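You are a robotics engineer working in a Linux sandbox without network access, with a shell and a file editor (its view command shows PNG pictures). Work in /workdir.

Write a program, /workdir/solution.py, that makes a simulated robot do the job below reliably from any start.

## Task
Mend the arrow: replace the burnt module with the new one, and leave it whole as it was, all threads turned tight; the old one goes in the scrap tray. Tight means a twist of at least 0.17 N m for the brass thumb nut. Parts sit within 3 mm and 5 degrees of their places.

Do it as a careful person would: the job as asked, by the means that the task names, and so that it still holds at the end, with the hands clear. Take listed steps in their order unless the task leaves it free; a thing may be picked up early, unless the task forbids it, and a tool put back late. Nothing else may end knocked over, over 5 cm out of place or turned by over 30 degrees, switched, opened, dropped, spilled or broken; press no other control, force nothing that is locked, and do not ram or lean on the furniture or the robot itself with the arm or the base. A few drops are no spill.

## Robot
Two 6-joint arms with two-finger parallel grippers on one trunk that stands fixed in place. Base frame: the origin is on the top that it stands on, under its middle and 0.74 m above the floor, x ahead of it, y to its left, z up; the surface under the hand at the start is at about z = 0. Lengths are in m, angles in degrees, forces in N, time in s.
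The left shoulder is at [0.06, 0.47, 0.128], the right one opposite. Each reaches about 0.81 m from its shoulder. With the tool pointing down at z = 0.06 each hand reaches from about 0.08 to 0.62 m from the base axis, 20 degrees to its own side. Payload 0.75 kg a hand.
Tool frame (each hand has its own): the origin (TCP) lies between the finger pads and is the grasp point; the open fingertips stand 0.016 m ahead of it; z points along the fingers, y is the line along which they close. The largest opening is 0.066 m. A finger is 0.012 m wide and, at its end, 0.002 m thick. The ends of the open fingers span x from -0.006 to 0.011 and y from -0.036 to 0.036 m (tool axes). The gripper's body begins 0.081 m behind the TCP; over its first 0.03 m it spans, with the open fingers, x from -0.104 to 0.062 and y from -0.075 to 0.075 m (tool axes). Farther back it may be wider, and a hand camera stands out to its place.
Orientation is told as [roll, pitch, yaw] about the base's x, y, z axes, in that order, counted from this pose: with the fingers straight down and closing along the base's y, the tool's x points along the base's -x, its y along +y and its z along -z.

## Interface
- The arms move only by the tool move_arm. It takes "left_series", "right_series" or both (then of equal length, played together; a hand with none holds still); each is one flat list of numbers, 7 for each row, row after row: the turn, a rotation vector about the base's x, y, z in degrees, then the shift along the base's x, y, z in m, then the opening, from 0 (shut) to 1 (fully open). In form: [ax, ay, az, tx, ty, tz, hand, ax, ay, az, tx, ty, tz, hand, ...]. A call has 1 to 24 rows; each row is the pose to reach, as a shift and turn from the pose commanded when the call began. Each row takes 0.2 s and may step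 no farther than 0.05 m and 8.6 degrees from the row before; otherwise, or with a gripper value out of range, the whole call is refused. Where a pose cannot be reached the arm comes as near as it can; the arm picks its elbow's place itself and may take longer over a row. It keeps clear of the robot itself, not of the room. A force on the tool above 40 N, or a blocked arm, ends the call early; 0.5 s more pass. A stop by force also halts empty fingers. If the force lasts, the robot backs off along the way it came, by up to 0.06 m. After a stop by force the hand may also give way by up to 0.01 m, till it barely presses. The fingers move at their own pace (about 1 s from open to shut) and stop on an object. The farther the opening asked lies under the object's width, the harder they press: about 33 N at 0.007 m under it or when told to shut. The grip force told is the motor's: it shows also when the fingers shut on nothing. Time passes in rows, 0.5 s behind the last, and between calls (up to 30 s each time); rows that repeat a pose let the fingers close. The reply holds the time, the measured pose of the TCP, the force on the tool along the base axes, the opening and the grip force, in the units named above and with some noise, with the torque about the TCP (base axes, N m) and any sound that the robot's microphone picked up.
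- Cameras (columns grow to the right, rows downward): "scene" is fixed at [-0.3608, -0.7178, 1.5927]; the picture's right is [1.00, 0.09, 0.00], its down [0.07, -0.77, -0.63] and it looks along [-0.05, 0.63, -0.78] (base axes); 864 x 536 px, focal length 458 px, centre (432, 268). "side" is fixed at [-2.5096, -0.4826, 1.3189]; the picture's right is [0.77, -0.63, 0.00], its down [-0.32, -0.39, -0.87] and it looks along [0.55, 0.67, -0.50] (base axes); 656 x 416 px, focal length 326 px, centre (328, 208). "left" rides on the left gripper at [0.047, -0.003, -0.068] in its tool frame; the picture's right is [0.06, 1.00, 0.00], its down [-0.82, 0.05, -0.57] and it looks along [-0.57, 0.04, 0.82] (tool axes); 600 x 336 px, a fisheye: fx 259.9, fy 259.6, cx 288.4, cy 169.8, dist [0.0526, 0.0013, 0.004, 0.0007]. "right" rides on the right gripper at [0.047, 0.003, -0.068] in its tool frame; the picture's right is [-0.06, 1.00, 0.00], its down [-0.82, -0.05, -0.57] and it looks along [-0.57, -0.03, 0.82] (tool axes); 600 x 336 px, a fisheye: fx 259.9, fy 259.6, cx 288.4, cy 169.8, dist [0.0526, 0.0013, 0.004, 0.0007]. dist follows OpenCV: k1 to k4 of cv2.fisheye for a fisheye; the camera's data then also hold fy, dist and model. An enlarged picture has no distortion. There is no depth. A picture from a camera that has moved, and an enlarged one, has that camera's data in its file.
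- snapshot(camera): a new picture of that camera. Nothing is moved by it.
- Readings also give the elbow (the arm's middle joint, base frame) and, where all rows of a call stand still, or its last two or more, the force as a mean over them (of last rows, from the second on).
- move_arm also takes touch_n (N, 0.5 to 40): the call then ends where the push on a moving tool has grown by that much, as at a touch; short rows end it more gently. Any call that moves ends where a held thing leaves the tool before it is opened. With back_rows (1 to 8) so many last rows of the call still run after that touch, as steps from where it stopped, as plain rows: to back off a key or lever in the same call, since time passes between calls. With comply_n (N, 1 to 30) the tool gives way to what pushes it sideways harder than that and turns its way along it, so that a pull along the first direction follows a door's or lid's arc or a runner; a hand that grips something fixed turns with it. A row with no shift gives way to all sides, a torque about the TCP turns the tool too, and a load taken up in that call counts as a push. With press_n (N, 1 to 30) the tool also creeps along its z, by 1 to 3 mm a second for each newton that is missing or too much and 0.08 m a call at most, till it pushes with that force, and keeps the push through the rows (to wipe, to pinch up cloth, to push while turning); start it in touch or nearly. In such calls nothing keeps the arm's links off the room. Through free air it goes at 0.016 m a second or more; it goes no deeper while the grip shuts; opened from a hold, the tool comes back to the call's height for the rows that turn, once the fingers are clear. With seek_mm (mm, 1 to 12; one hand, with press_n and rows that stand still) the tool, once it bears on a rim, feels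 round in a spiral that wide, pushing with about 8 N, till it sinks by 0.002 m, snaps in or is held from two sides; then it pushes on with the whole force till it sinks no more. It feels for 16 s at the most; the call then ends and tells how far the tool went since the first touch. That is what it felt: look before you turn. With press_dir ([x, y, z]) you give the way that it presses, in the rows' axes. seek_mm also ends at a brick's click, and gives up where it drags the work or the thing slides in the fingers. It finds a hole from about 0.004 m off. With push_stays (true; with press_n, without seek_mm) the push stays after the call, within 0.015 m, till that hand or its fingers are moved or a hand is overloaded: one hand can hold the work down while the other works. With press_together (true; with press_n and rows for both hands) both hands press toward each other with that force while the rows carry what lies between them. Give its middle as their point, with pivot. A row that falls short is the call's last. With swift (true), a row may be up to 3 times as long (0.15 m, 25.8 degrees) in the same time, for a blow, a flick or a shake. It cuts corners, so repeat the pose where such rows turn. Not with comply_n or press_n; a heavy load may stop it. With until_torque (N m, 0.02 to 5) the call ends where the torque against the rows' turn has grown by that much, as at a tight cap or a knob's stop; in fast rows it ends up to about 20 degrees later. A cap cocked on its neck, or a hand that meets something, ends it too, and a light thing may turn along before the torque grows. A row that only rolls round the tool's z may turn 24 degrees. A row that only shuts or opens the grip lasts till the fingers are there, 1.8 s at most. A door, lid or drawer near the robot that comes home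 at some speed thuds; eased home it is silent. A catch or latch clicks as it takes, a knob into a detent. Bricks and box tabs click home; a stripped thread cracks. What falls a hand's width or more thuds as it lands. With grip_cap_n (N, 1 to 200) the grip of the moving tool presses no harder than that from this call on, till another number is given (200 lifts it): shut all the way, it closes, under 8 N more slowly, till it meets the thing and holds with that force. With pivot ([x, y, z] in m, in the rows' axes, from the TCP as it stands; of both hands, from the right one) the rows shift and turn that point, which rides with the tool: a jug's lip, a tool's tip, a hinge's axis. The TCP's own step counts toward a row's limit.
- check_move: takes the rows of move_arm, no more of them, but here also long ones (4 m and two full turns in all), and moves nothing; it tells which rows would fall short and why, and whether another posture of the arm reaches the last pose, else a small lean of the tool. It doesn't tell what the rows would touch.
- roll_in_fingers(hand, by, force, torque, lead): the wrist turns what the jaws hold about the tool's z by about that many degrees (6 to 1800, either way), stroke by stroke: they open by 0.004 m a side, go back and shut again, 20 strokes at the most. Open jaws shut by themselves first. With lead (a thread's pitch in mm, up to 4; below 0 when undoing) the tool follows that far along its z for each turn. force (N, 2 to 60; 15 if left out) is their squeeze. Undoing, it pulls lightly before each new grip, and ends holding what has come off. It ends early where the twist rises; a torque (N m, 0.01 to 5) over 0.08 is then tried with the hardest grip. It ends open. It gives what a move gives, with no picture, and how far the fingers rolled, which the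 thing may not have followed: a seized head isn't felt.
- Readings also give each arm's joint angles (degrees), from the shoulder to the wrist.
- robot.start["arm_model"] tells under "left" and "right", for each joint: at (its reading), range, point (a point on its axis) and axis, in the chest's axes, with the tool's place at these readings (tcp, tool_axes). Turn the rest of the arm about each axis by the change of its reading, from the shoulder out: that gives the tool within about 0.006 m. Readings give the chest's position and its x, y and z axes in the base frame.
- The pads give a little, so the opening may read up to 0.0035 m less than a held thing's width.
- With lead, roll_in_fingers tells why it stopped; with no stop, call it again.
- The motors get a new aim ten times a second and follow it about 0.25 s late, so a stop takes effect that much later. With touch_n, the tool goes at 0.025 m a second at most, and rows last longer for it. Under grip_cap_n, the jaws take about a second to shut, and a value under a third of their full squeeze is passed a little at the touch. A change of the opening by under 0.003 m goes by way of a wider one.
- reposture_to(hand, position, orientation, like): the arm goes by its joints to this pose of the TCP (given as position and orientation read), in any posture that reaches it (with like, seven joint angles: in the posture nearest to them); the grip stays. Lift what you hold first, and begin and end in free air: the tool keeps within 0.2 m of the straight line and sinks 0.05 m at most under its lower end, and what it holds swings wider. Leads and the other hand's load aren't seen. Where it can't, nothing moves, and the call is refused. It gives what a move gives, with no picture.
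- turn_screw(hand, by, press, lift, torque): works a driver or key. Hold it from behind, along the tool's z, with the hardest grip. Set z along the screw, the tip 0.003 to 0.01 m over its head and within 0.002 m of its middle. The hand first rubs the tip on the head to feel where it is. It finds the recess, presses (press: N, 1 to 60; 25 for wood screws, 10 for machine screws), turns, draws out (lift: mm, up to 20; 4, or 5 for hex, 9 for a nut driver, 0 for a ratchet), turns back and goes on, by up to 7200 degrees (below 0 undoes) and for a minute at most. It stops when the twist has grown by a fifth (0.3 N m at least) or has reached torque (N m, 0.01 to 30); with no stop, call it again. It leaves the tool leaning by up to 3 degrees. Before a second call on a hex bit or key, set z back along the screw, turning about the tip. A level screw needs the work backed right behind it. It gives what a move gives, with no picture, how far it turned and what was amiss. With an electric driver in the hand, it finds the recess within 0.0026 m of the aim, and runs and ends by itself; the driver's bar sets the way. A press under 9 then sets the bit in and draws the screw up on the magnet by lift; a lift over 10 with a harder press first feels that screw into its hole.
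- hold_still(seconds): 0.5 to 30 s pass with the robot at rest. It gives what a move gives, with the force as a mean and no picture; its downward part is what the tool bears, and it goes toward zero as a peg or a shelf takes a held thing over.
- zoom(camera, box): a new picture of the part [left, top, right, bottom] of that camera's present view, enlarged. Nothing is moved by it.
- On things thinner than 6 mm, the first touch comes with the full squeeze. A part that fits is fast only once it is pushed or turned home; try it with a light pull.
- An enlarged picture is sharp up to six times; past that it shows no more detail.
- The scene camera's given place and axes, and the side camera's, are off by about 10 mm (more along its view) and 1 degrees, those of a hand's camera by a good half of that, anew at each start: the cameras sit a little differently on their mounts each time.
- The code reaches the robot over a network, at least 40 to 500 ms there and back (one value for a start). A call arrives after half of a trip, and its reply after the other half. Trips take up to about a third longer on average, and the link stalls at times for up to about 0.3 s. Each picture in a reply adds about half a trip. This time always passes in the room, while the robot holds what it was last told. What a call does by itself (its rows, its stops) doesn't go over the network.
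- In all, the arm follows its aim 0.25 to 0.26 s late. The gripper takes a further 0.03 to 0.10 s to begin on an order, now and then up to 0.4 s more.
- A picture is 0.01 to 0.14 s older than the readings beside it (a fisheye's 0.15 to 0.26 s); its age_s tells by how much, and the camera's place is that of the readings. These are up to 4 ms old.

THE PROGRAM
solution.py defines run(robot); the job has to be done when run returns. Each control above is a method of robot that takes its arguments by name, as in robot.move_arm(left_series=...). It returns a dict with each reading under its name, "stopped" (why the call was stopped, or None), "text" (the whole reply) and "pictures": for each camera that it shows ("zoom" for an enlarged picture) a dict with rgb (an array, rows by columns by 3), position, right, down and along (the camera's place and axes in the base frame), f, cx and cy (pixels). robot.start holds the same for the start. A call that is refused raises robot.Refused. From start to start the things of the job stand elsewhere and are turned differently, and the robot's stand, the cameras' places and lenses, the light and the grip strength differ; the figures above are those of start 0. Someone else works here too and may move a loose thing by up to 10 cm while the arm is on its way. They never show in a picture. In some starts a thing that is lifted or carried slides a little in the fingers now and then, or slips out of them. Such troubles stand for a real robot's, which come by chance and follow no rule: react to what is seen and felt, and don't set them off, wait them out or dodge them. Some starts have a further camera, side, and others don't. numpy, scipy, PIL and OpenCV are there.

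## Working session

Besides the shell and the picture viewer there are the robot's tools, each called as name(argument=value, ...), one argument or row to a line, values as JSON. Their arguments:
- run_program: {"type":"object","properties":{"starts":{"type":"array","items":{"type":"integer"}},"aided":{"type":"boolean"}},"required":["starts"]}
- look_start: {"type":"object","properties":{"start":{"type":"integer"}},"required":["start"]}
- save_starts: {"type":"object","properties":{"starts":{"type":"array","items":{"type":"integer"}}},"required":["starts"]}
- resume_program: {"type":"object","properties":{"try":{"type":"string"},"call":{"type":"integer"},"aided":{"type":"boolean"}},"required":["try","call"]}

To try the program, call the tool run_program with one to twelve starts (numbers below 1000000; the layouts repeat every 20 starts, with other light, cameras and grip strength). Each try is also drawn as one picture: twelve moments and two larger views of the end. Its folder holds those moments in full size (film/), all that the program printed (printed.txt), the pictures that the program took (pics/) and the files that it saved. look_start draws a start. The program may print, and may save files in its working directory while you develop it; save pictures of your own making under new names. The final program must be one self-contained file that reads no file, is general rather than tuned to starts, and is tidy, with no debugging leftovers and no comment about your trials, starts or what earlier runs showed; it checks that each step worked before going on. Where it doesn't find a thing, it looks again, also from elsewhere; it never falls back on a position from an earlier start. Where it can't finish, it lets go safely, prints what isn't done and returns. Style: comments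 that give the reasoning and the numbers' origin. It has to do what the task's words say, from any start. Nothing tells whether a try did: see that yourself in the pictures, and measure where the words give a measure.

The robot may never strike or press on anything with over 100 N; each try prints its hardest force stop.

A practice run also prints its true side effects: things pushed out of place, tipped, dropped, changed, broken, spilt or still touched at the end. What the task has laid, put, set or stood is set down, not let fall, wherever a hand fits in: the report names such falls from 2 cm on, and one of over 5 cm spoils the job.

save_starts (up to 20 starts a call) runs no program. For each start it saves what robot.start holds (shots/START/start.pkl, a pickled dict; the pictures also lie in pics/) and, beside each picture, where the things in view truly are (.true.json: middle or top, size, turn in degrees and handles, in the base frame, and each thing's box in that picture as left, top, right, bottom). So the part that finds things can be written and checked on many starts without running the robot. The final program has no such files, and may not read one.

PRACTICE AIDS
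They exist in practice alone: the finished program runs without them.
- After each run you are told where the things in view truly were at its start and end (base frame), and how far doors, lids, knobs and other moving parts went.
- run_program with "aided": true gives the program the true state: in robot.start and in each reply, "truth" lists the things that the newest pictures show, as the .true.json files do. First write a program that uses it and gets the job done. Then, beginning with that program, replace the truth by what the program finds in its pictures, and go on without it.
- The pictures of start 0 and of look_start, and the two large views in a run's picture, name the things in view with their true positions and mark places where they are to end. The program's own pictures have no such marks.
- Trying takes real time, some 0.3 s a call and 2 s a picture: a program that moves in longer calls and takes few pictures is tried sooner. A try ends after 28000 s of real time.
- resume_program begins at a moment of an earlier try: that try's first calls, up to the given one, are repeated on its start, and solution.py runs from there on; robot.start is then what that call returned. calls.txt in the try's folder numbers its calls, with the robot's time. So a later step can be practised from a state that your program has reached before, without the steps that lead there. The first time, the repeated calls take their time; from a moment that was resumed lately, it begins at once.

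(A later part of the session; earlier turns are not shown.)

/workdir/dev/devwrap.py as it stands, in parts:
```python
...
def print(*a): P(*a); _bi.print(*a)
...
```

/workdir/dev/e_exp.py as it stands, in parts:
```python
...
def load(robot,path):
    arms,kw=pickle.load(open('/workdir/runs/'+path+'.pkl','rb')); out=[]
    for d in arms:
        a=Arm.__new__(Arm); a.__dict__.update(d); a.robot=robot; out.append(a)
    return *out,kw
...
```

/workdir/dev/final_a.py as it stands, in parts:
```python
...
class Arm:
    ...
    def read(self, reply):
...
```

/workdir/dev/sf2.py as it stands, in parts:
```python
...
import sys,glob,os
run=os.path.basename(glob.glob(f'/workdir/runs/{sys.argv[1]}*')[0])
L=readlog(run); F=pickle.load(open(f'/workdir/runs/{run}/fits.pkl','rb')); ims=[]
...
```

run_program(
  starts=[600,601,602,603,604,605,606,607,608,609,614,618],
)

```text
start 600: the program ran to its end; ended at 837 s after 426 calls; force stops 0; side effects: none; picture: runs/048_start600/film.png
truly, at the start (base frame, m): arrow sign board middle [0.179, 0.191, 0.024], turned -132.0 degrees; grey hood middle [0.129, 0.135, 0.026], turned -132.0 degrees; new module middle [0.17, -0.061, 0.01], turned 155.0 degrees; brass thumb nut middle [0.11, 0.152, 0.047], turned -132.0 degrees; scrap tray top [0.339, -0.049, 0.004], turned 135.0 degrees; cocktail sign leaflet middle [0.569, -0.53, 0.133], turned -90.0 degrees; orange neon curl middle [0.391, -0.34, 0.008], turned -98.0 degrees; marked clear plate middle [0.27, -0.53, 0.005], turned -90.0 degrees; blue neon vee middle [0.294, -0.315, 0.008], turned -86.0 degrees; gel glue bottle middle [0.385, -0.725, 0.061], turned -90.0 degrees; long blue neon stroke middle [0.195, -0.315, 0.008], turned -93.0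 degrees; yellow neon reel middle [0.545, 0.405, 0.018], turned -138.0 degrees
truly, at the end (base frame, m): arrow sign board middle [0.177, 0.199, 0.024], turned -137.0 degrees; grey hood middle [0.123, 0.148, 0.026], turned -137.0 degrees; brass thumb nut middle [0.105, 0.167, 0.047], turned -162.0 degrees; burnt module middle [0.338, -0.051, 0.014], turned -93.0 degrees; scrap tray top [0.339, -0.049, 0.004], turned 135.0 degrees; marked clear plate middle [0.27, -0.53, 0.005], turned -90.0 degrees; blue neon vee middle [0.294, -0.315, 0.008], turned -86.0 degrees; long blue neon stroke middle [0.195, -0.315, 0.008], turned -93.0 degrees; orange neon curl middle [0.391, -0.34, 0.008], turned -98.0 degrees; orange neon arc middle [0.225, 0.714, 0.008], turned 180.0 degrees; gel glue bottle middle [0.385, -0.725, 0.061], turned -90.0 degrees; cocktail sign leaflet middle [0.569, -0.53, 0.133], turned -90.0 degrees; yellow neon reel middle [0.545, 0.405, 0.018], turned -138.0 degrees; white neon leg middle [0.273, 0.83, 0.008], turned -93.0 degrees; orange neon reel middle [0.575, 0.69, 0.018], turned -138.0 degrees
The arrow is mended.

start 601: the program ran to its end; ended at 814 s after 420 calls; force stops 0; side effects: none; picture: runs/048_start601/film.png
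truly, at the start (base frame, m): arrow sign board middle [0.234, 0.134, 0.024], turned -128.0 degrees; grey hood middle [0.188, 0.075, 0.026], turned -128.0 degrees; new module middle [0.175, -0.145, 0.01], turned -141.0 degrees; brass thumb nut middle [0.168, 0.09, 0.047], turned -128.0 degrees; scrap tray top [0.345, -0.115, 0.004], turned -90.0 degrees; scrap tray middle [0.345, -0.115, 0.012], turned -90.0 degrees; arrow sign leaflet middle [0.517, 0.038, 0.133], turned -89.0 degrees; yellow neon reel middle [0.545, 0.405, 0.018], turned -138.0 degrees; blue neon vee middle [0.294, -0.315, 0.008], turned -86.0 degrees; long blue neon stroke middle [0.195, -0.315, 0.008], turned -93.0 degrees; orange neon curl middle [0.391, -0.34, 0.008], turned -98.0 degrees
truly, at the end (base frame, m): arrow sign board middle [0.234, 0.138, 0.024], turned -129.0 degrees; grey hood middle [0.187, 0.08, 0.026], turned -130.0 degrees; brass thumb nut middle [0.167, 0.096, 0.047], turned 157.0 degrees; burnt module middle [0.347, -0.112, 0.014], turned -108.0 degrees; scrap tray top [0.345, -0.115, 0.004], turned -90.0 degrees; marked clear plate middle [0.27, -0.53, 0.005], turned -90.0 degrees; blue neon vee middle [0.294, -0.315, 0.008], turned -86.0 degrees; long blue neon stroke middle [0.195, -0.315, 0.008], turned -93.0 degrees; orange neon curl middle [0.391, -0.34, 0.008], turned -98.0 degrees; orange neon arc middle [0.225, 0.714, 0.008], turned 180.0 degrees; gel glue bottle middle [0.385, -0.725, 0.061], turned -90.0 degrees; cocktail sign leaflet middle [0.569, -0.53, 0.133], turned -90.0 degrees; yellow neon reel middle [0.545, 0.405, 0.018], turned -138.0 degrees; scrap tray middle [0.345, -0.115, 0.012], turned -90.0 degrees; orange neon reel middle [0.575, 0.69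, 0.018], turned -138.0 degrees
The arrow is mended.

start 602: the program ran to its end; ended at 1062 s after 484 calls; force stops 0; side effects: none; picture: runs/048_start602/film.png
truly, at the start (base frame, m): arrow sign board middle [0.275, 0.147, 0.024], turned -102.0 degrees; grey hood middle [0.259, 0.074, 0.026], turned -102.0 degrees; new module middle [0.257, -0.024, 0.01], turned -171.0 degrees; brass thumb nut middle [0.235, 0.079, 0.047], turned -102.0 degrees; scrap tray top [0.345, -0.115, 0.004], turned -90.0 degrees; scrap tray middle [0.345, -0.115, 0.012], turned -90.0 degrees; arrow sign leaflet middle [0.538, 0.051, 0.133], turned -96.0 degrees; blue neon vee middle [0.295, -0.315, 0.008], turned -86.0 degrees; orange neon curl middle [0.392, -0.34, 0.008], turned -98.0 degrees; long blue neon stroke middle [0.195, -0.315, 0.008], turned -93.0 degrees; yellow neon reel middle [0.545, 0.405, 0.018], turned -138.0 degrees
truly, at the end (base frame, m): arrow sign board middle [0.272, 0.147, 0.024], turned -103.0 degrees; grey hood middle [0.255, 0.076, 0.03], turned -98.0 degrees; new module middle [0.27, 0.071, 0.022], turned -103.0 degrees; brass thumb nut middle [0.231, 0.08, 0.052], turned -86.0 degrees; burnt module middle [0.348, -0.116, 0.014], turned 38.0 degrees; scrap tray top [0.345, -0.115, 0.004], turned -90.0 degrees; marked clear plate middle [0.27, -0.53, 0.005], turned -90.0 degrees; blue neon vee middle [0.295, -0.315, 0.008], turned -86.0 degrees; long blue neon stroke middle [0.195, -0.315, 0.008], turned -93.0 degrees; orange neon curl middle [0.392, -0.34, 0.008], turned -98.0 degrees; orange neon arc middle [0.225, 0.714, 0.008], turned -180.0 degrees; cocktail sign leaflet middle [0.569, -0.53, 0.133], turned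 -90.0 degrees; gel glue bottle middle [0.385, -0.725, 0.061], turned -90.0 degrees; yellow neon reel middle [0.545, 0.405, 0.018], turned -138.0 degrees; scrap tray middle [0.345, -0.115, 0.012], turned -90.0 degrees
Trying again: the thumb nut binds before it is down.
Trying again: the thumb nut was moved.
Trying again: the thumb nut does not show on the stud.
Trying again: the thumb nut does not show on the stud.
Trying again: the thumb nut was moved.
Trying again: the thumb nut does not show on the stud.
Trying again: the thumb nut was moved.
Trying again: the thumb nut was moved.
Trying again: the thumb nut was moved.
Stopped: the thumb nut was moved. Not done: tightening the thumb nut; clearing the hands.

start 603: the program ran to its end; ended at 1073 s after 504 calls; force stops 0; side effects: none; picture: runs/048_start603/film.png
truly, at the start (base frame, m): arrow sign board middle [0.318, 0.133, 0.024], turned -135.0 degrees; grey hood middle [0.266, 0.079, 0.026], turned -135.0 degrees; new module middle [0.174, -0.166, 0.01], turned -113.0 degrees; brass thumb nut middle [0.248, 0.097, 0.047], turned -135.0 degrees; scrap tray top [0.345, -0.115, 0.004], turned -90.0 degrees; scrap tray middle [0.345, -0.115, 0.012], turned -90.0 degrees; arrow sign leaflet middle [0.567, 0.019, 0.133], turned -91.0 degrees; blue neon vee middle [0.295, -0.315, 0.008], turned -86.0 degrees; orange neon curl middle [0.392, -0.34, 0.008], turned -98.0 degrees; long blue neon stroke middle [0.195, -0.315, 0.008], turned -93.0 degrees; yellow neon reel middle [0.545, 0.405, 0.018], turned -138.0 degrees
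truly, at the end (base frame, m): arrow sign board middle [0.318, 0.135, 0.024], turned -137.0 degrees; grey hood middle [0.264, 0.083, 0.026], turned -137.0 degrees; brass thumb nut middle [0.246, 0.102, 0.047], turned 139.0 degrees; burnt module middle [0.343, -0.115, 0.014], turned 65.0 degrees; scrap tray top [0.345, -0.115, 0.004], turned -90.0 degrees; marked clear plate middle [0.27, -0.53, 0.005], turned -90.0 degrees; blue neon vee middle [0.295, -0.315, 0.008], turned -86.0 degrees; long blue neon stroke middle [0.195, -0.315, 0.008], turned -93.0 degrees; orange neon curl middle [0.392, -0.34, 0.008], turned -98.0 degrees; cocktail sign leaflet middle [0.569, -0.53, 0.133], turned -90.0 degrees; orange neon arc middle [0.225, 0.714, 0.008], turned -180.0 degrees; yellow neon reel middle [0.545, 0.405, 0.018], turned -138.0 degrees; scrap tray middle [0.345, -0.115, 0.012], turned -90.0 degrees; orange neon reel middle [0.575, 0.69, 0.018], turned -138.0 degrees
The arrow is mended.

start 604: the program ran to its end; ended at 975 s after 458 calls; force stops 0; side effects: none; picture: runs/048_start604/film.png
truly, at the start (base frame, m): arrow sign board middle [0.189, 0.158, 0.024], turned -87.0 degrees; grey hood middle [0.193, 0.083, 0.026], turned -87.0 degrees; new module middle [0.2, -0.138, 0.01], turned -10.0 degrees; brass thumb nut middle [0.168, 0.082, 0.047], turned -87.0 degrees; scrap tray top [0.302, -0.1, 0.004], turned 24.0 degrees; scrap tray middle [0.302, -0.1, 0.012], turned 24.0 degrees; arrow sign leaflet middle [0.579, 0.04, 0.133], turned -83.0 degrees; blue neon vee middle [0.344, -0.265, 0.008], turned -86.0 degrees; long blue neon stroke middle [0.245, -0.265, 0.008], turned -93.0 degrees; orange neon curl middle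 [0.441, -0.29, 0.008], turned -98.0 degrees; yellow neon reel middle [0.595, 0.455, 0.018], turned -138.0 degrees
truly, at the end (base frame, m): arrow sign board middle [0.185, 0.154, 0.024], turned -89.0 degrees; grey hood middle [0.186, 0.079, 0.026], turned -89.0 degrees; brass thumb nut middle [0.162, 0.079, 0.047], turned 134.0 degrees; burnt module middle [0.301, -0.105, 0.014], turned 12.0 degrees; scrap tray top [0.302, -0.1, 0.004], turned 24.0 degrees; marked clear plate middle [0.32, -0.48, 0.005], turned -90.0 degrees; long blue neon stroke middle [0.245, -0.265, 0.008], turned -93.0 degrees; blue neon vee middle [0.344, -0.265, 0.008], turned -86.0 degrees; gel glue bottle middle [0.435, -0.675, 0.061], turned -90.0 degrees; orange neon curl middle [0.441, -0.29, 0.008], turned -98.0 degrees; cocktail sign leaflet middle [0.619, -0.48, 0.133], turned -90.0 degrees; orange neon arc middle [0.275, 0.764, 0.008], turned 180.0 degrees; yellow neon reel middle [0.595, 0.455, 0.018], turned -138.0 degrees; scrap tray middle [0.302, -0.1, 0.012], turned 24.0 degrees
Trying again: the hood was moved.
The arrow is mended.

start 605: the program ran to its end; ended at 933 s after 448 calls; force stops 0; side effects: none; picture: runs/048_start605/film.png
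truly, at the start (base frame, m): arrow sign board middle [0.232, 0.179, 0.024], turned -107.0 degrees; grey hood middle [0.21, 0.107, 0.026], turned -107.0 degrees; new module middle [0.264, 0.004, 0.01], turned -93.0 degrees; brass thumb nut middle [0.186, 0.114, 0.047], turned -107.0 degrees; scrap tray top [0.301, -0.12, 0.004], turned 154.0 degrees; yellow neon reel middle [0.545, 0.405, 0.018], turned -138.0 degrees; scrap tray middle [0.301, -0.12, 0.012], turned 154.0 degrees; arrow sign leaflet middle [0.558, 0.015, 0.133], turned -92.0 degrees; blue neon vee middle [0.294, -0.315, 0.008], turned -86.0 degrees; orange neon reel middle [0.575, 0.69, 0.018], turned -138.0 degrees; long blue neon stroke middle [0.195, -0.315, 0.008], turned -93.0 degrees; orange neon curl middle [0.391, -0.34, 0.008], turned -98.0 degrees; orange neon arc middle [0.225, 0.714, 0.008], turned 180.0 degrees
truly, at the end (base frame, m): arrow sign board middle [0.227, 0.178, 0.024], turned -108.0 degrees; grey hood middle [0.204, 0.106, 0.026], turned -108.0 degrees; new module middle [0.218, 0.102, 0.022], turned -108.0 degrees; brass thumb nut middle [0.18, 0.114, 0.047], turned 124.0 degrees; burnt module middle [0.3, -0.119, 0.014], turned 154.0 degrees; scrap tray top [0.301, -0.12, 0.004], turned 154.0 degrees; marked clear plate middle [0.27, -0.53, 0.005], turned -90.0 degrees; blue neon vee middle [0.294, -0.315, 0.008], turned -86.0 degrees; long blue neon stroke middle [0.195, -0.315, 0.008], turned -93.0 degrees; orange neon curl middle [0.391, -0.34, 0.008], turned -98.0 degrees; orange neon arc middle [0.225, 0.714, 0.008], turned 180.0 degrees; gel glue bottle middle [0.385, -0.725, 0.061], turned -90.0 degrees; cocktail sign leaflet middle [0.569, -0.53, 0.133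], turned -90.0 degrees; yellow neon reel middle [0.545, 0.405, 0.018], turned -138.0 degrees; scrap tray middle [0.301, -0.12, 0.012], turned 154.0 degrees; orange neon reel middle [0.575, 0.69, 0.018], turned -138.0 degrees
Trying again: the new module stands on the socket's rim.
The arrow is mended.

start 606: the program ran to its end; ended at 1048 s after 519 calls; force stops 0; side effects: none; picture: runs/048_start606/film.png
truly, at the start (base frame, m): arrow sign board middle [0.358, 0.123, 0.024], turned -82.0 degrees; grey hood middle [0.369, 0.048, 0.026], turned -82.0 degrees; new module middle [0.284, -0.113, 0.01], turned 69.0 degrees; brass thumb nut middle [0.344, 0.045, 0.047], turned -82.0 degrees; scrap tray top [0.395, -0.115, 0.004], turned -90.0 degrees; scrap tray middle [0.395, -0.115, 0.012], turned -90.0 degrees; arrow sign leaflet middle [0.59, 0.039, 0.133], turned -93.0 degrees; blue neon vee middle [0.345, -0.315, 0.008], turned -86.0 degrees; long blue neon stroke middle [0.245, -0.315, 0.008], turned -93.0 degrees; orange neon curl middle [0.442, -0.34, 0.008], turned -98.0 degrees; yellow neon reel middle [0.595, 0.405, 0.018], turned -138.0 degrees
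truly, at the end (base frame, m): arrow sign board middle [0.351, 0.124, 0.024], turned -86.0 degrees; grey hood middle [0.357, 0.049, 0.026], turned -86.0 degrees; new module middle [0.372, 0.05, 0.022], turned -85.0 degrees; brass thumb nut middle [0.332, 0.047, 0.047], turned 143.0 degrees; burnt module middle [0.395, -0.115, 0.014], turned 44.0 degrees; scrap tray top [0.395, -0.115, 0.004], turned -90.0 degrees; marked clear plate middle [0.32, -0.53, 0.005], turned -90.0 degrees; long blue neon stroke middle [0.245, -0.315, 0.008], turned -93.0 degrees; blue neon vee middle [0.345, -0.315, 0.008], turned -86.0 degrees; orange neon curl middle [0.442, -0.34, 0.008], turned -98.0 degrees; orange neon arc middle [0.275, 0.715, 0.008], turned -180.0 degrees; cocktail sign leaflet middle [0.619, -0.53, 0.133], turned -90.0 degrees; yellow neon reel middle [0.595, 0.405, 0.018], turned -138.0 degrees; scrap tray middle [0.395, -0.115, 0.012], turned -90.0 degrees; white neon leg middle [0.323, 0.83, 0.008], turned -93.0 degrees
The arrow is mended.

start 607: the program ran to its end; ended at 898 s after 471 calls; force stops 0; side effects: none; picture: runs/048_start607/film.png
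truly, at the start (base frame, m): arrow sign board middle [0.219, 0.109, 0.024], turned -87.0 degrees; grey hood middle [0.224, 0.034, 0.026], turned -87.0 degrees; new module middle [0.241, -0.153, 0.01], turned -173.0 degrees; brass thumb nut middle [0.199, 0.033, 0.047], turned -87.0 degrees; scrap tray top [0.399, 0.165, 0.004], turned 128.0 degrees; scrap tray middle [0.399, 0.165, 0.012], turned 128.0 degrees; arrow sign leaflet middle [0.611, 0.031, 0.133], turned -93.0 degrees; yellow neon reel middle [0.595, 0.405, 0.018], turned -138.0 degrees; long blue neon stroke middle [0.245, -0.315, 0.008], turned -93.0 degrees; blue neon vee middle [0.344, -0.315, 0.008], turned -86.0 degrees; orange neon curl middle [0.441, -0.34, 0.008], turned -98.0 degrees
truly, at the end (base frame, m): arrow sign board middle [0.216, 0.109, 0.024], turned -89.0 degrees; grey hood middle [0.218, 0.034, 0.026], turned -89.0 degrees; new module middle [0.232, 0.035, 0.022], turned -89.0 degrees; brass thumb nut middle [0.192, 0.034, 0.047], turned -147.0 degrees; burnt module middle [0.4, 0.166, 0.014], turned 134.0 degrees; scrap tray top [0.399, 0.165, 0.004], turned 128.0 degrees; marked clear plate middle [0.32, -0.53, 0.005], turned -90.0 degrees; long blue neon stroke middle [0.245, -0.315, 0.008], turned -93.0 degrees; blue neon vee middle [0.344, -0.315, 0.008], turned -86.0 degrees; orange neon curl middle [0.441, -0.34, 0.008], turned -98.0 degrees; orange neon arc middle [0.275, 0.714, 0.008], turned 180.0 degrees; scrap tray middle [0.399, 0.165, 0.012], turned 128.0 degrees; cocktail sign leaflet middle [0.619, -0.53, 0.133], turned -90.0 degrees; yellow neon reel middle [0.595, 0.405, 0.018], turned -138.0 degrees
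The arrow is mended.

start 608: the program ran to its end; ended at 934 s after 485 calls; force stops 0; side effects: none; picture: runs/048_start608/film.png
truly, at the start (base frame, m): arrow sign board middle [0.216, 0.065, 0.024], turned -38.0 degrees; grey hood middle [0.274, 0.019, 0.026], turned -38.0 degrees; new module middle [0.411, 0.089, 0.01], turned 62.0 degrees; brass thumb nut middle [0.259, -0.001, 0.047], turned -38.0 degrees; scrap tray top [0.308, -0.151, 0.004], turned -79.0 degrees; scrap tray middle [0.308, -0.151, 0.012], turned -79.0 degrees; blue neon vee middle [0.345, -0.315, 0.008], turned -86.0 degrees; long blue neon stroke middle [0.245, -0.315, 0.008], turned -93.0 degrees; arrow sign leaflet middle [0.579, 0.008, 0.133], turned -83.0 degrees; orange neon curl middle [0.442, -0.34, 0.008], turned -98.0 degrees; yellow neon reel middle [0.595, 0.405, 0.018], turned -138.0 degrees
truly, at the end (base frame, m): arrow sign board middle [0.215, 0.065, 0.024], turned -39.0 degrees; grey hood middle [0.274, 0.019, 0.026], turned -38.0 degrees; new module middle [0.283, 0.03, 0.022], turned -38.0 degrees; brass thumb nut middle [0.258, -0.001, 0.047], turned 139.0 degrees; burnt module middle [0.308, -0.152, 0.014], turned 42.0 degrees; scrap tray top [0.308, -0.151, 0.004], turned -79.0 degrees; marked clear plate middle [0.32, -0.53, 0.005], turned -90.0 degrees; long blue neon stroke middle [0.245, -0.315, 0.008], turned -93.0 degrees; blue neon vee middle [0.345, -0.315, 0.008], turned -86.0 degrees; orange neon curl middle [0.442, -0.34, 0.008], turned -98.0 degrees; orange neon arc middle [0.275, 0.715, 0.008], turned -180.0 degrees; scrap tray middle [0.308, -0.151, 0.012], turned -79.0 degrees; yellow neon reel middle [0.595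, 0.405, 0.018], turned -138.0 degrees; cocktail sign leaflet middle [0.619, -0.53, 0.133], turned -90.0 degrees; white neon leg middle [0.323, 0.83, 0.008], turned -93.0 degrees
Trying again: the left hand does not reach [0.303, -0.149, 0.036].
The arrow is mended.

start 609: the program ran to its end; ended at 895 s after 468 calls; force stops 0; side effects: none; picture: runs/048_start609/film.png
truly, at the start (base frame, m): arrow sign board middle [0.188, 0.09, 0.024], turned -84.0 degrees; grey hood middle [0.196, 0.015, 0.026], turned -84.0 degrees; new module middle [0.286, -0.115, 0.01], turned -53.0 degrees; brass thumb nut middle [0.171, 0.012, 0.047], turned -84.0 degrees; scrap tray top [0.395, -0.065, 0.004], turned -90.0 degrees; scrap tray middle [0.395, -0.065, 0.012], turned -90.0 degrees; blue neon vee middle [0.344, -0.265, 0.008], turned -86.0 degrees; long blue neon stroke middle [0.245, -0.265, 0.008], turned -93.0 degrees; arrow sign leaflet middle [0.557, 0.114, 0.133], turned -88.0 degrees; orange neon curl middle [0.441, -0.29, 0.008], turned -98.0 degrees; marked clear plate middle [0.32, -0.48, 0.005], turned -90.0 degrees
truly, at the end (base frame, m): arrow sign board middle [0.18, 0.089, 0.024], turned -86.0 degrees; grey hood middle [0.185, 0.014, 0.026], turned -86.0 degrees; new module middle [0.2, 0.015, 0.022], turned -86.0 degrees; brass thumb nut middle [0.16, 0.012, 0.047], turned -174.0 degrees; burnt module middle [0.398, -0.067, 0.014], turned 76.0 degrees; scrap tray top [0.395, -0.065, 0.004], turned -90.0 degrees; marked clear plate middle [0.32, -0.48, 0.005], turned -90.0 degrees; long blue neon stroke middle [0.245, -0.265, 0.008], turned -93.0 degrees; blue neon vee middle [0.344, -0.265, 0.008], turned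 -86.0 degrees; orange neon curl middle [0.441, -0.29, 0.008], turned -98.0 degrees; gel glue bottle middle [0.435, -0.675, 0.061], turned -90.0 degrees; cocktail sign leaflet middle [0.619, -0.48, 0.133], turned -90.0 degrees; orange neon arc middle [0.275, 0.764, 0.008], turned 180.0 degrees; yellow neon reel middle [0.595, 0.455, 0.018], turned -138.0 degrees
The arrow is mended.

start 614: the program ran to its end; ended at 886 s after 488 calls; force stops 0; side effects: none; picture: runs/048_start614/film.png
truly, at the start (base frame, m): arrow sign board middle [0.333, 0.153, 0.024], turned -86.0 degrees; grey hood middle [0.338, 0.078, 0.026], turned -86.0 degrees; new module middle [0.23, -0.02, 0.01], turned -80.0 degrees; brass thumb nut middle [0.313, 0.076, 0.047], turned -86.0 degrees; scrap tray top [0.301, -0.122, 0.004], turned 118.0 degrees; scrap tray middle [0.301, -0.122, 0.012], turned 118.0 degrees; arrow sign leaflet middle [0.538, 0.044, 0.133], turned -86.0 degrees; blue neon vee middle [0.295, -0.315, 0.008], turned -86.0 degrees; orange neon curl middle [0.392, -0.34, 0.008], turned -98.0 degrees; long blue neon stroke middle [0.195, -0.315, 0.008], turned -93.0 degrees; yellow neon reel middle [0.545, 0.405, 0.018], turned -138.0 degrees
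truly, at the end (base frame, m): arrow sign board middle [0.328, 0.154, 0.024], turned -88.0 degrees; grey hood middle [0.33, 0.079, 0.026], turned -88.0 degrees; new module middle [0.345, 0.079, 0.022], turned -88.0 degrees; brass thumb nut middle [0.305, 0.078, 0.047], turned 129.0 degrees; burnt module middle [0.298, -0.122, 0.014], turned -6.0 degrees; scrap tray top [0.301, -0.122, 0.004], turned 118.0 degrees; marked clear plate middle [0.27, -0.53, 0.005], turned -90.0 degrees; blue neon vee middle [0.295, -0.315, 0.008], turned -86.0 degrees; long blue neon stroke middle [0.195, -0.315, 0.008], turned -93.0 degrees; orange neon curl middle [0.392, -0.34, 0.008], turned -98.0 degrees; gel glue bottle middle [0.385, -0.725, 0.061], turned -90.0 degrees; cocktail sign leaflet middle [0.569, -0.53, 0.133], turned -90.0 degrees; orange neon arc middle [0.225, 0.714, 0.008], turned -180.0 degrees; yellow neon reel middle [0.545, 0.405, 0.018], turned -138.0 degrees; scrap tray middle [0.301, -0.122, 0.012], turned 118.0 degrees; white neon leg middle [0.273, 0.83, 0.008], turned -93.0 degrees
Trying again: the new module stands on the socket's rim.
Trying again: the thumb nut slipped out of the fingers.
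The arrow is mended.

start 618: the program ran to its end; ended at 981 s after 451 calls; force stops 0; side effects: none; picture: runs/048_start618/film.png
truly, at the start (base frame, m): arrow sign board middle [0.131, 0.207, 0.024], turned -89.0 degrees; grey hood middle [0.133, 0.132, 0.026], turned -89.0 degrees; new module middle [0.309, 0.011, 0.01], turned -135.0 degrees; brass thumb nut middle [0.108, 0.132, 0.047], turned -89.0 degrees; scrap tray top [0.347, 0.204, 0.004], turned 118.0 degrees; gel glue bottle middle [0.385, -0.625, 0.061], turned -90.0 degrees; cocktail sign leaflet middle [0.569, -0.43, 0.133], turned -90.0 degrees; marked clear plate middle [0.27, -0.43, 0.005], turned -90.0 degrees; orange neon curl middle [0.391, -0.24, 0.008], turned -98.0 degrees; blue neon vee middle [0.294, -0.215, 0.008], turned -86.0 degrees; long blue neon stroke middle [0.195, -0.215, 0.008], turned -93.0 degrees; scrap tray middle [0.347, 0.204, 0.012], turned 118.0 degrees; yellow neon reel middle [0.545, 0.505, 0.018], turned -138.0 degrees
truly, at the end (base frame, m): arrow sign board middle [0.13, 0.209, 0.024], turned -91.0 degrees; grey hood middle [0.128, 0.134, 0.026], turned -91.0 degrees; new module middle [0.143, 0.134, 0.022], turned -91.0 degrees; brass thumb nut middle [0.103, 0.134, 0.047], turned -179.0 degrees; burnt module middle [0.348, 0.2, 0.014], turned -91.0 degrees; scrap tray top [0.347, 0.204, 0.004], turned 117.0 degrees; marked clear plate middle [0.27, -0.43, 0.005], turned -90.0 degrees; gel glue bottle middle [0.385, -0.625, 0.061], turned -90.0 degrees; blue neon vee middle [0.294, -0.215, 0.008], turned -86.0 degrees; long blue neon stroke middle [0.195, -0.215, 0.008], turned -93.0 degrees; orange neon curl middle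 [0.391, -0.24, 0.008], turned -98.0 degrees; cocktail sign leaflet middle [0.569, -0.43, 0.133], turned -90.0 degrees; scrap tray middle [0.347, 0.204, 0.012], turned 117.0 degrees; yellow neon reel middle [0.545, 0.505, 0.018], turned -138.0 degrees; orange neon arc middle [0.225, 0.814, 0.008], turned 180.0 degrees
The arrow is mended.
```

```bash
cd /workdir/runs/048_start602; ls; ls pics | tail -90 | tr '\n' ' '; echo; head -3 calls.txt | cut -c1-300; awk 'NR>=255 && NR<=400' calls.txt | cut -c1-130
```

```text
calls.txt
film
film.png
pics
printed.txt
solution.py
425_left.json 425_left.png 427_left.json 427_left.png 429_left.json 429_left.png 431_left.json 431_left.png 434_left.json 434_left.png 436_left.json 436_left.png 439_left.json 439_left.png 441_left.json 441_left.png 443_left.json 443_left.png 446_left.json 446_left.png 449_left.json 449_left.png 459_left.json 459_left.png 462_left.json 462_left.png 464_left.json 464_left.png 466_left.json 466_left.png 468_left.json 468_left.png 470_left.json 470_left.png 473_left.json 473_left.png 476_left.json 476_left.png 478_left.json 478_left.png 480_left.json 480_left.png 483_left.json 483_left.png 491_left.json 491_left.png 493_left.json 493_left.png 495_left.json 495_left.png 497_left.json 497_left.png 499_left.json 499_left.png 501_left.json 501_left.png 504_left.json 504_left.png 508_left.json 508_left.png 510_left.json 510_left.png 512_left.json 512_left.png 513_left.json 513_left.png 515_left.json 515_left.png 517_left.json 517_left.png 518_left.json 518_left.png 520_left.json 520_left.png 522_left.json 522_left.png 524_left.json 524_left.png 526_left.json 526_left.png 527_left.json 527_left.png 529_left.json 529_left.png 532_left.json 532_left.png 534_left.json 534_left.png 536_left.json 536_left.png 
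1 4.1 s move_arm
2 6.3 s move_arm
3 6.7 s snapshot
255 569.5 s move_arm
256 570.1 s snapshot
257 576.1 s move_arm
258 577.2 s move_arm
259 577.5 s snapshot
260 580.7 s move_arm
261 581.0 s snapshot
262 582.5 s snapshot
263 586.0 s move_arm
264 587.2 s move_arm
265 588.4 s move_arm
266 589.6 s move_arm
267 590.8 s move_arm
268 592.1 s move_arm
269 592.4 s snapshot
270 595.8 s move_arm
271 597.5 s move_arm
272 598.9 s move_arm
273 601.3 s move_arm
274 604.4 s move_arm
275 604.7 s snapshot
276 608.7 s move_arm
277 609.0 s snapshot
278 611.8 s move_arm
279 612.1 s snapshot
280 614.3 s move_arm
281 614.6 s snapshot
282 618.2 s move_arm
283 619.4 s move_arm
284 620.6 s move_arm
285 621.8 s move_arm
286 623.0 s move_arm
287 623.3 s snapshot
288 624.8 s move_arm
289 626.1 s move_arm
290 628.9 s move_arm
291 631.5 s move_arm
292 631.8 s snapshot
293 638.5 s move_arm
294 639.5 s move_arm
295 639.8 s snapshot
296 641.5 s move_arm
297 641.8 s snapshot
298 642.6 s snapshot
299 646.7 s move_arm
300 648.0 s move_arm
301 648.3 s snapshot
302 651.7 s move_arm
303 653.4 s move_arm
304 653.9 s snapshot
305 655.9 s move_arm
306 658.2 s move_arm
307 661.2 s move_arm
308 661.5 s snapshot
309 665.2 s move_arm
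310 665.6 s snapshot
311 669.0 s move_arm
312 669.4 s snapshot
313 671.9 s move_arm
314 672.2 s snapshot
315 675.4 s move_arm
316 675.7 s snapshot
317 677.2 s move_arm
318 678.5 s move_arm
319 679.7 s move_arm
320 681.0 s move_arm
321 682.2 s move_arm
322 683.5 s move_arm
323 684.8 s move_arm
324 687.2 s move_arm
325 689.8 s move_arm
326 690.1 s snapshot
327 696.7 s move_arm
328 700.5 s move_arm
329 700.8 s snapshot
330 701.8 s snapshot
331 704.3 s move_arm
332 705.6 s move_arm
333 706.8 s move_arm
334 707.1 s snapshot
335 710.1 s move_arm
336 711.9 s move_arm
337 712.3 s snapshot
338 714.8 s snapshot
339 719.7 s move_arm
340 720.9 s move_arm
341 722.1 s move_arm
342 723.3 s move_arm
343 724.5 s move_arm
344 724.8 s snapshot
345 730.1 s move_arm
346 731.7 s move_arm
347 735.7 s move_arm
348 736.0 s snapshot
349 740.5 s move_arm
350 743.0 s move_arm
351 747.1 s move_arm
352 748.5 s move_arm
353 748.8 s snapshot
354 753.9 s move_arm
355 756.3 s move_arm
356 762.4 s move_arm
357 763.8 s move_arm
358 766.3 s move_arm
359 770.4 s move_arm
360 771.8 s move_arm
361 772.1 s snapshot
362 776.8 s move_arm
363 778.1 s move_arm
364 780.5 s move_arm
365 784.6 s move_arm
366 786.9 s move_arm
367 789.7 s move_arm
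368 790.8 s reposture_to
369 791.9 s reposture_to
370 792.2 s snapshot
371 797.3 s move_arm
372 797.7 s snapshot
373 802.0 s move_arm
374 802.4 s snapshot
375 805.1 s move_arm
376 805.4 s snapshot
377 809.7 s move_arm
378 810.0 s snapshot
379 816.7 s move_arm
380 817.0 s snapshot
381 822.0 s move_arm
382 822.3 s snapshot
383 828.0 s move_arm
384 829.2 s move_arm
385 829.5 s snapshot
386 835.1 s move_arm
387 835.5 s snapshot
388 839.9 s move_arm
389 840.2 s snapshot
390 844.8 s move_arm
391 845.1 s snapshot
392 849.7 s move_arm
393 850.0 s snapshot
394 855.9 s move_arm
395 857.2 s move_arm
396 857.5 s snapshot
397 861.6 s move_arm
398 863.1 s move_arm
399 863.4 s snapshot
400 867.6 s move_arm
```

```bash
cd /workdir/runs/048_start602; grep -c "snapshot\|zoom" calls.txt; ls pics/*.png | wc -l; python3 - <<'E'
import glob,json,re,cv2,numpy as np
calls=[(int(l.split()[0]),float(l.split()[1])) for l in open('calls.txt') if 'snapshot' in l or 'zoom' in l]
pics=sorted(glob.glob('pics/*.png'))
print(pics[:8]); print(open(pics[-1][:-3]+'json').read()[:600])
pics=[p for p in pics if not p.startswith('pics/000')]
print(len(calls),len(pics))
m=dict(zip([c for c,_ in calls][::-1],pics[::-1]))
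ims=[]
for c in (295,301,304,308,326,329,337,344,348,353,361,370):
    im=cv2.imread(m[c]); cv2.putText(im,f'{c} {m[c][5:]}',(5,330),0,.6,(0,255,255),2); ims.append(im)
cv2.imwrite('/workdir/pics/a.png',np.vstack([np.hstack(ims[i:i+3]) for i in range(0,12,3)]))
E
```

```text
140
144
['pics/000_left.png', 'pics/000_right.png', 'pics/000_scene.png', 'pics/000_side.png', 'pics/004_left.png', 'pics/005_zoom.png', 'pics/008_left.png', 'pics/011_left.png']
{"position": [0.2806, 0.0615, 0.1457], "right": [-0.4725, -0.8785, -0.0702], "down": [-0.7257, 0.3427, 0.5966], "along": [-0.5001, 0.3329, -0.7994], "f": 259.9, "cx": 288.4, "cy": 169.8, "fy": 259.6, "dist": [0.0526, 0.0013, 0.004, 0.0007], "model": "fisheye", "age_s": 0.239}
140 140
```

View /workdir/pics/a.png

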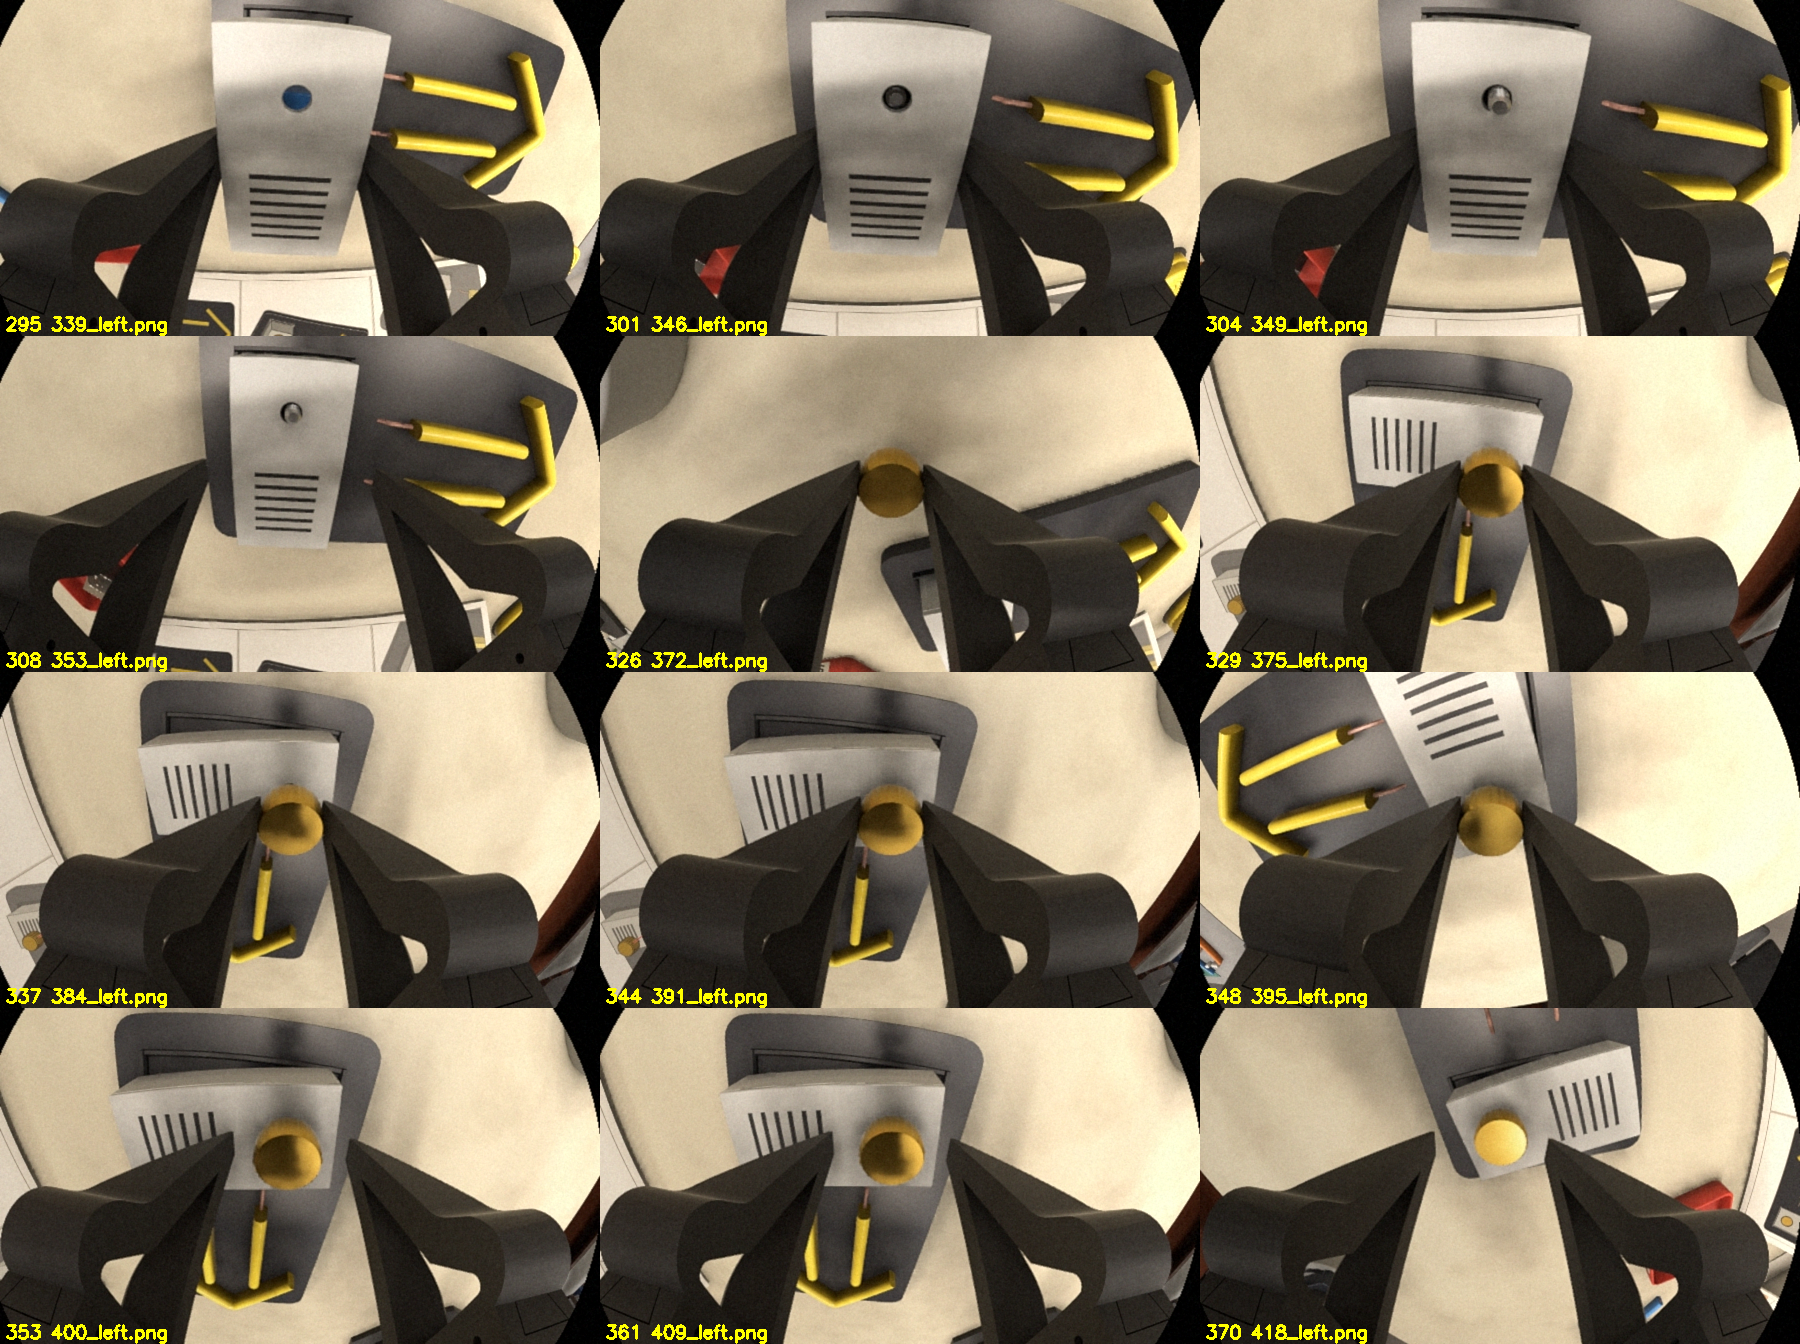

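```bash
cd /workdir/runs/048_start602; cat > /workdir/dev/fp.py <<'E'
import glob,json,re,cv2,sys,numpy as np
d=glob.glob(f'/workdir/runs/{sys.argv[1]}*')[0]
calls=[int(l.split()[0]) for l in open(d+'/calls.txt') if 'snapshot' in l or 'zoom' in l]
pics=[p for p in sorted(glob.glob(d+'/pics/*.png')) if '/000_' not in p]
m=dict(zip(calls,pics)); ims=[]
box=[int(x) for x in sys.argv[2].split(',')]; sc=box[4]/10
for c in map(int,sys.argv[3:]):
    im=cv2.resize(cv2.imread(m[c])[box[1]:box[3],box[0]:box[2]],None,fx=sc,fy=sc,interpolation=cv2.INTER_CUBIC); cv2.putText(im,f'{c}',(5,20),0,.7,(0,0,255),2); ims.append(im)
    print(c,json.load(open(m[c][:-3]+'json'))['position'])
n=max(1,1850//ims[0].shape[1]); ims+=[ims[0]*0]*(-len(ims)%n)
cv2.imwrite('/workdir/pics/a.png',np.vstack([np.hstack(ims[i:i+n]) for i in range(0,len(ims),n)]))
E
python3 /workdir/dev/fp.py 048_start602 100,0,400,260,20 304 308 329 330 334 337 338 344 353
```

```text
304 [0.2194, 0.0896, 0.1045]
308 [0.2187, 0.0903, 0.1338]
329 [0.2336, 0.0372, 0.1458]
330 [0.2337, 0.0371, 0.1458]
334 [0.2345, 0.0388, 0.135]
337 [0.2354, 0.0398, 0.1454]
338 [0.2356, 0.0394, 0.1464]
344 [0.2347, 0.0359, 0.1344]
353 [0.2335, 0.0381, 0.1258]
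```

View /workdir/pics/a.png

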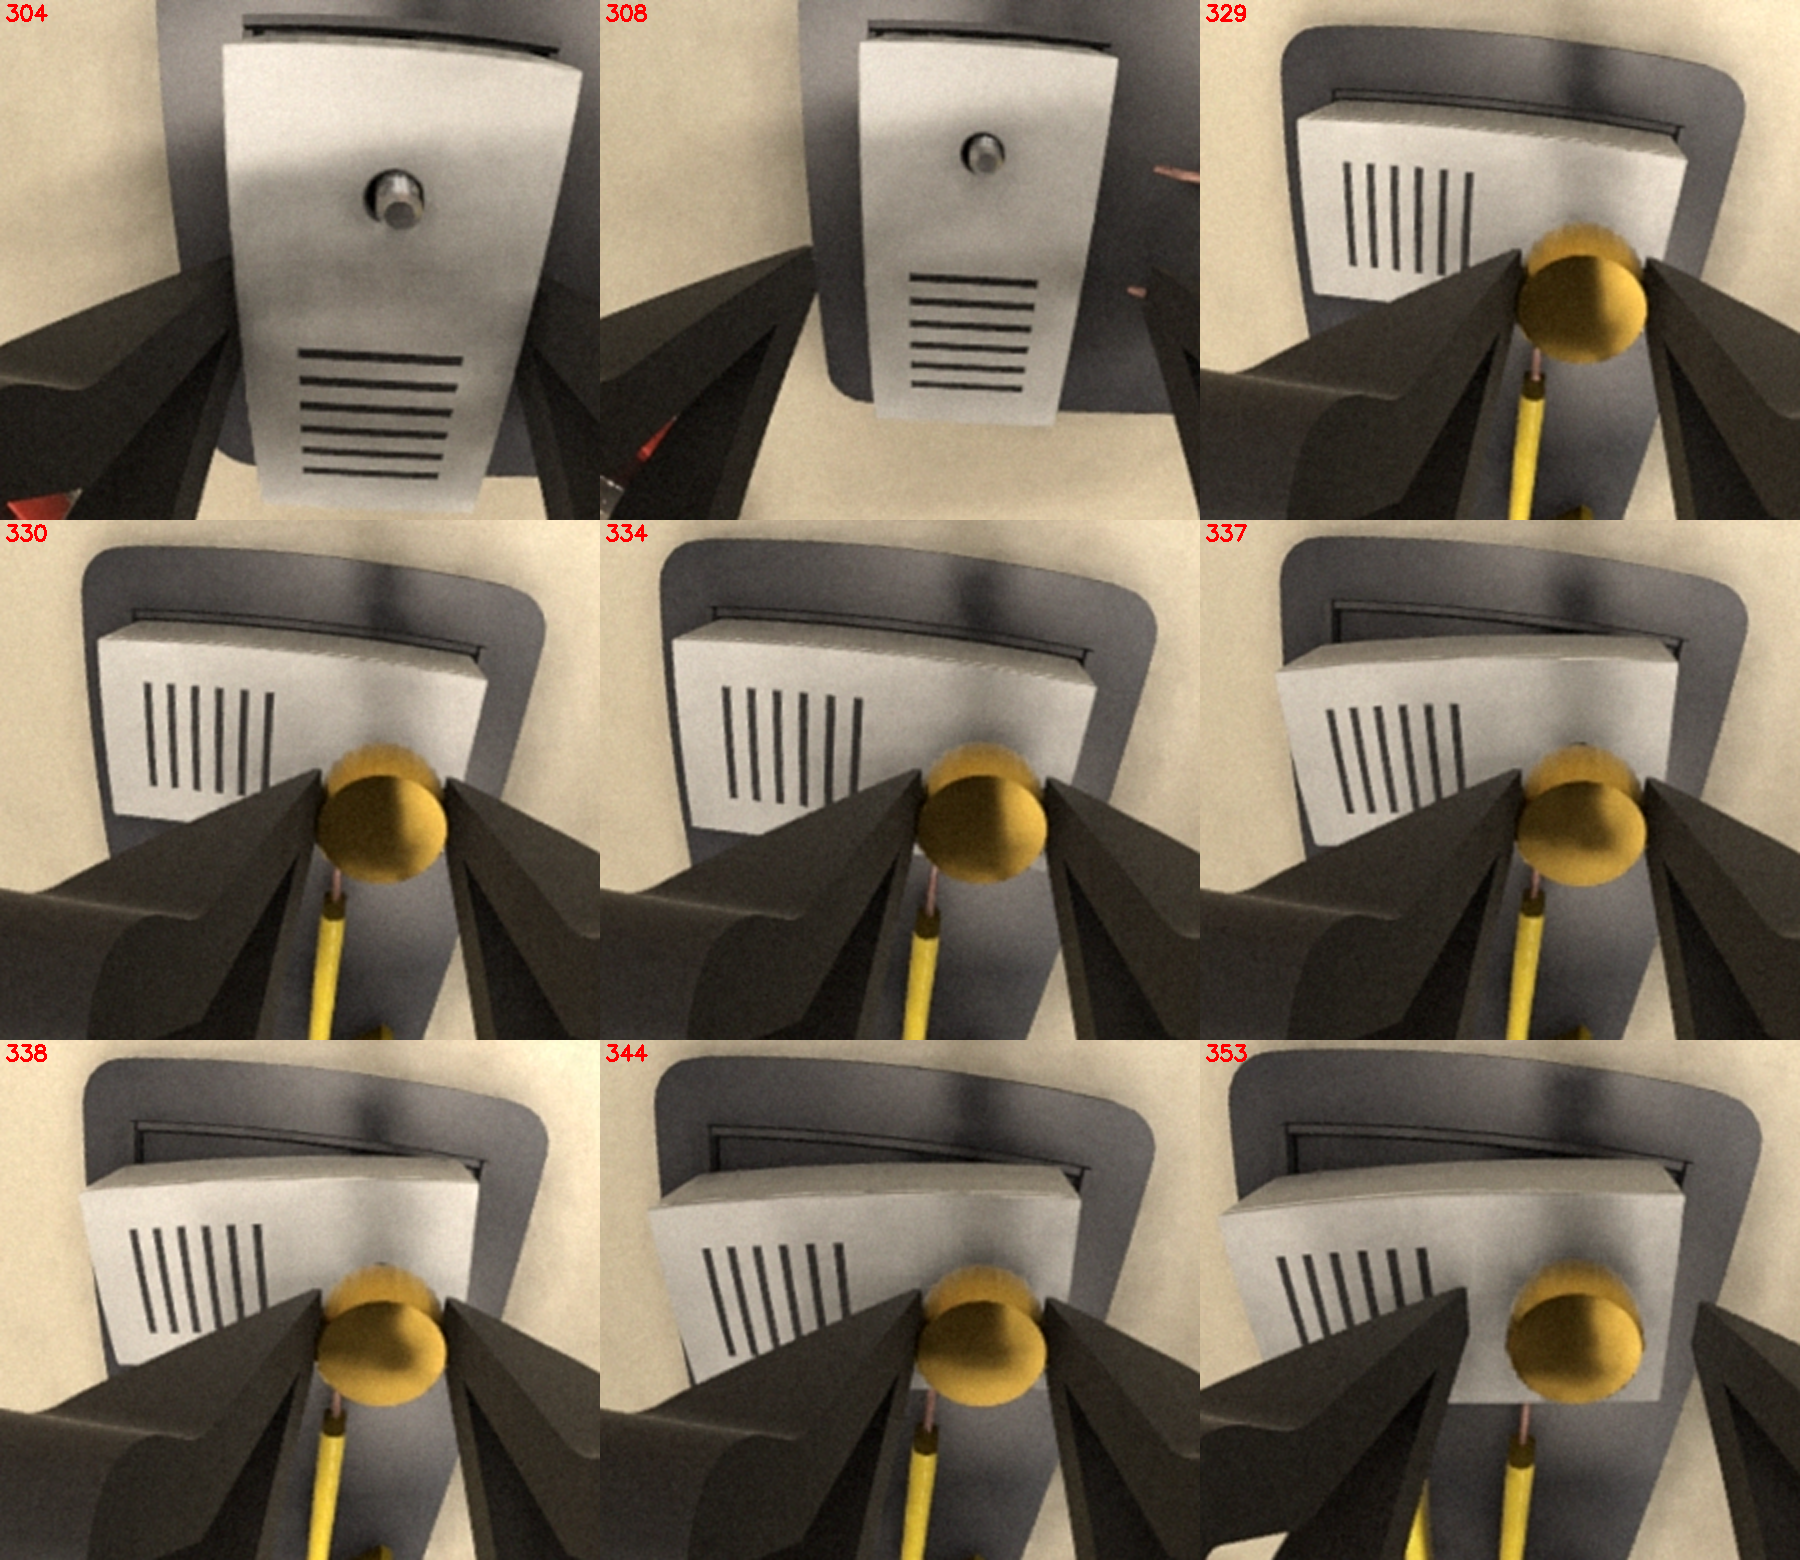

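```bash
cd /workdir; cat > solution.py <<'E'
def show(tag, r):
    t = [(x['name'][:11], x.get('centre'), x.get('yaw'), x.get('tilt')) for x in r.get('truth', []) if any(n in x['name'] for n in ('board', 'hood', 'nut'))]
    print(tag, r.get('left_position'), r.get('left_wrist_force'), r.get('left_opening'), r.get('heard'), r.get('stopped'), t)

def run(robot):
    show('start', robot.start)
    show('snap', robot.snapshot(camera='left'))
    for k in range(9):
        show(f'up{k}', robot.move_arm(left_series=[0, 0, 0, 0, 0, 0.003, 0] * 3))
        show('   snap', robot.snapshot(camera='left'))
E
```

```text
(no output)
```

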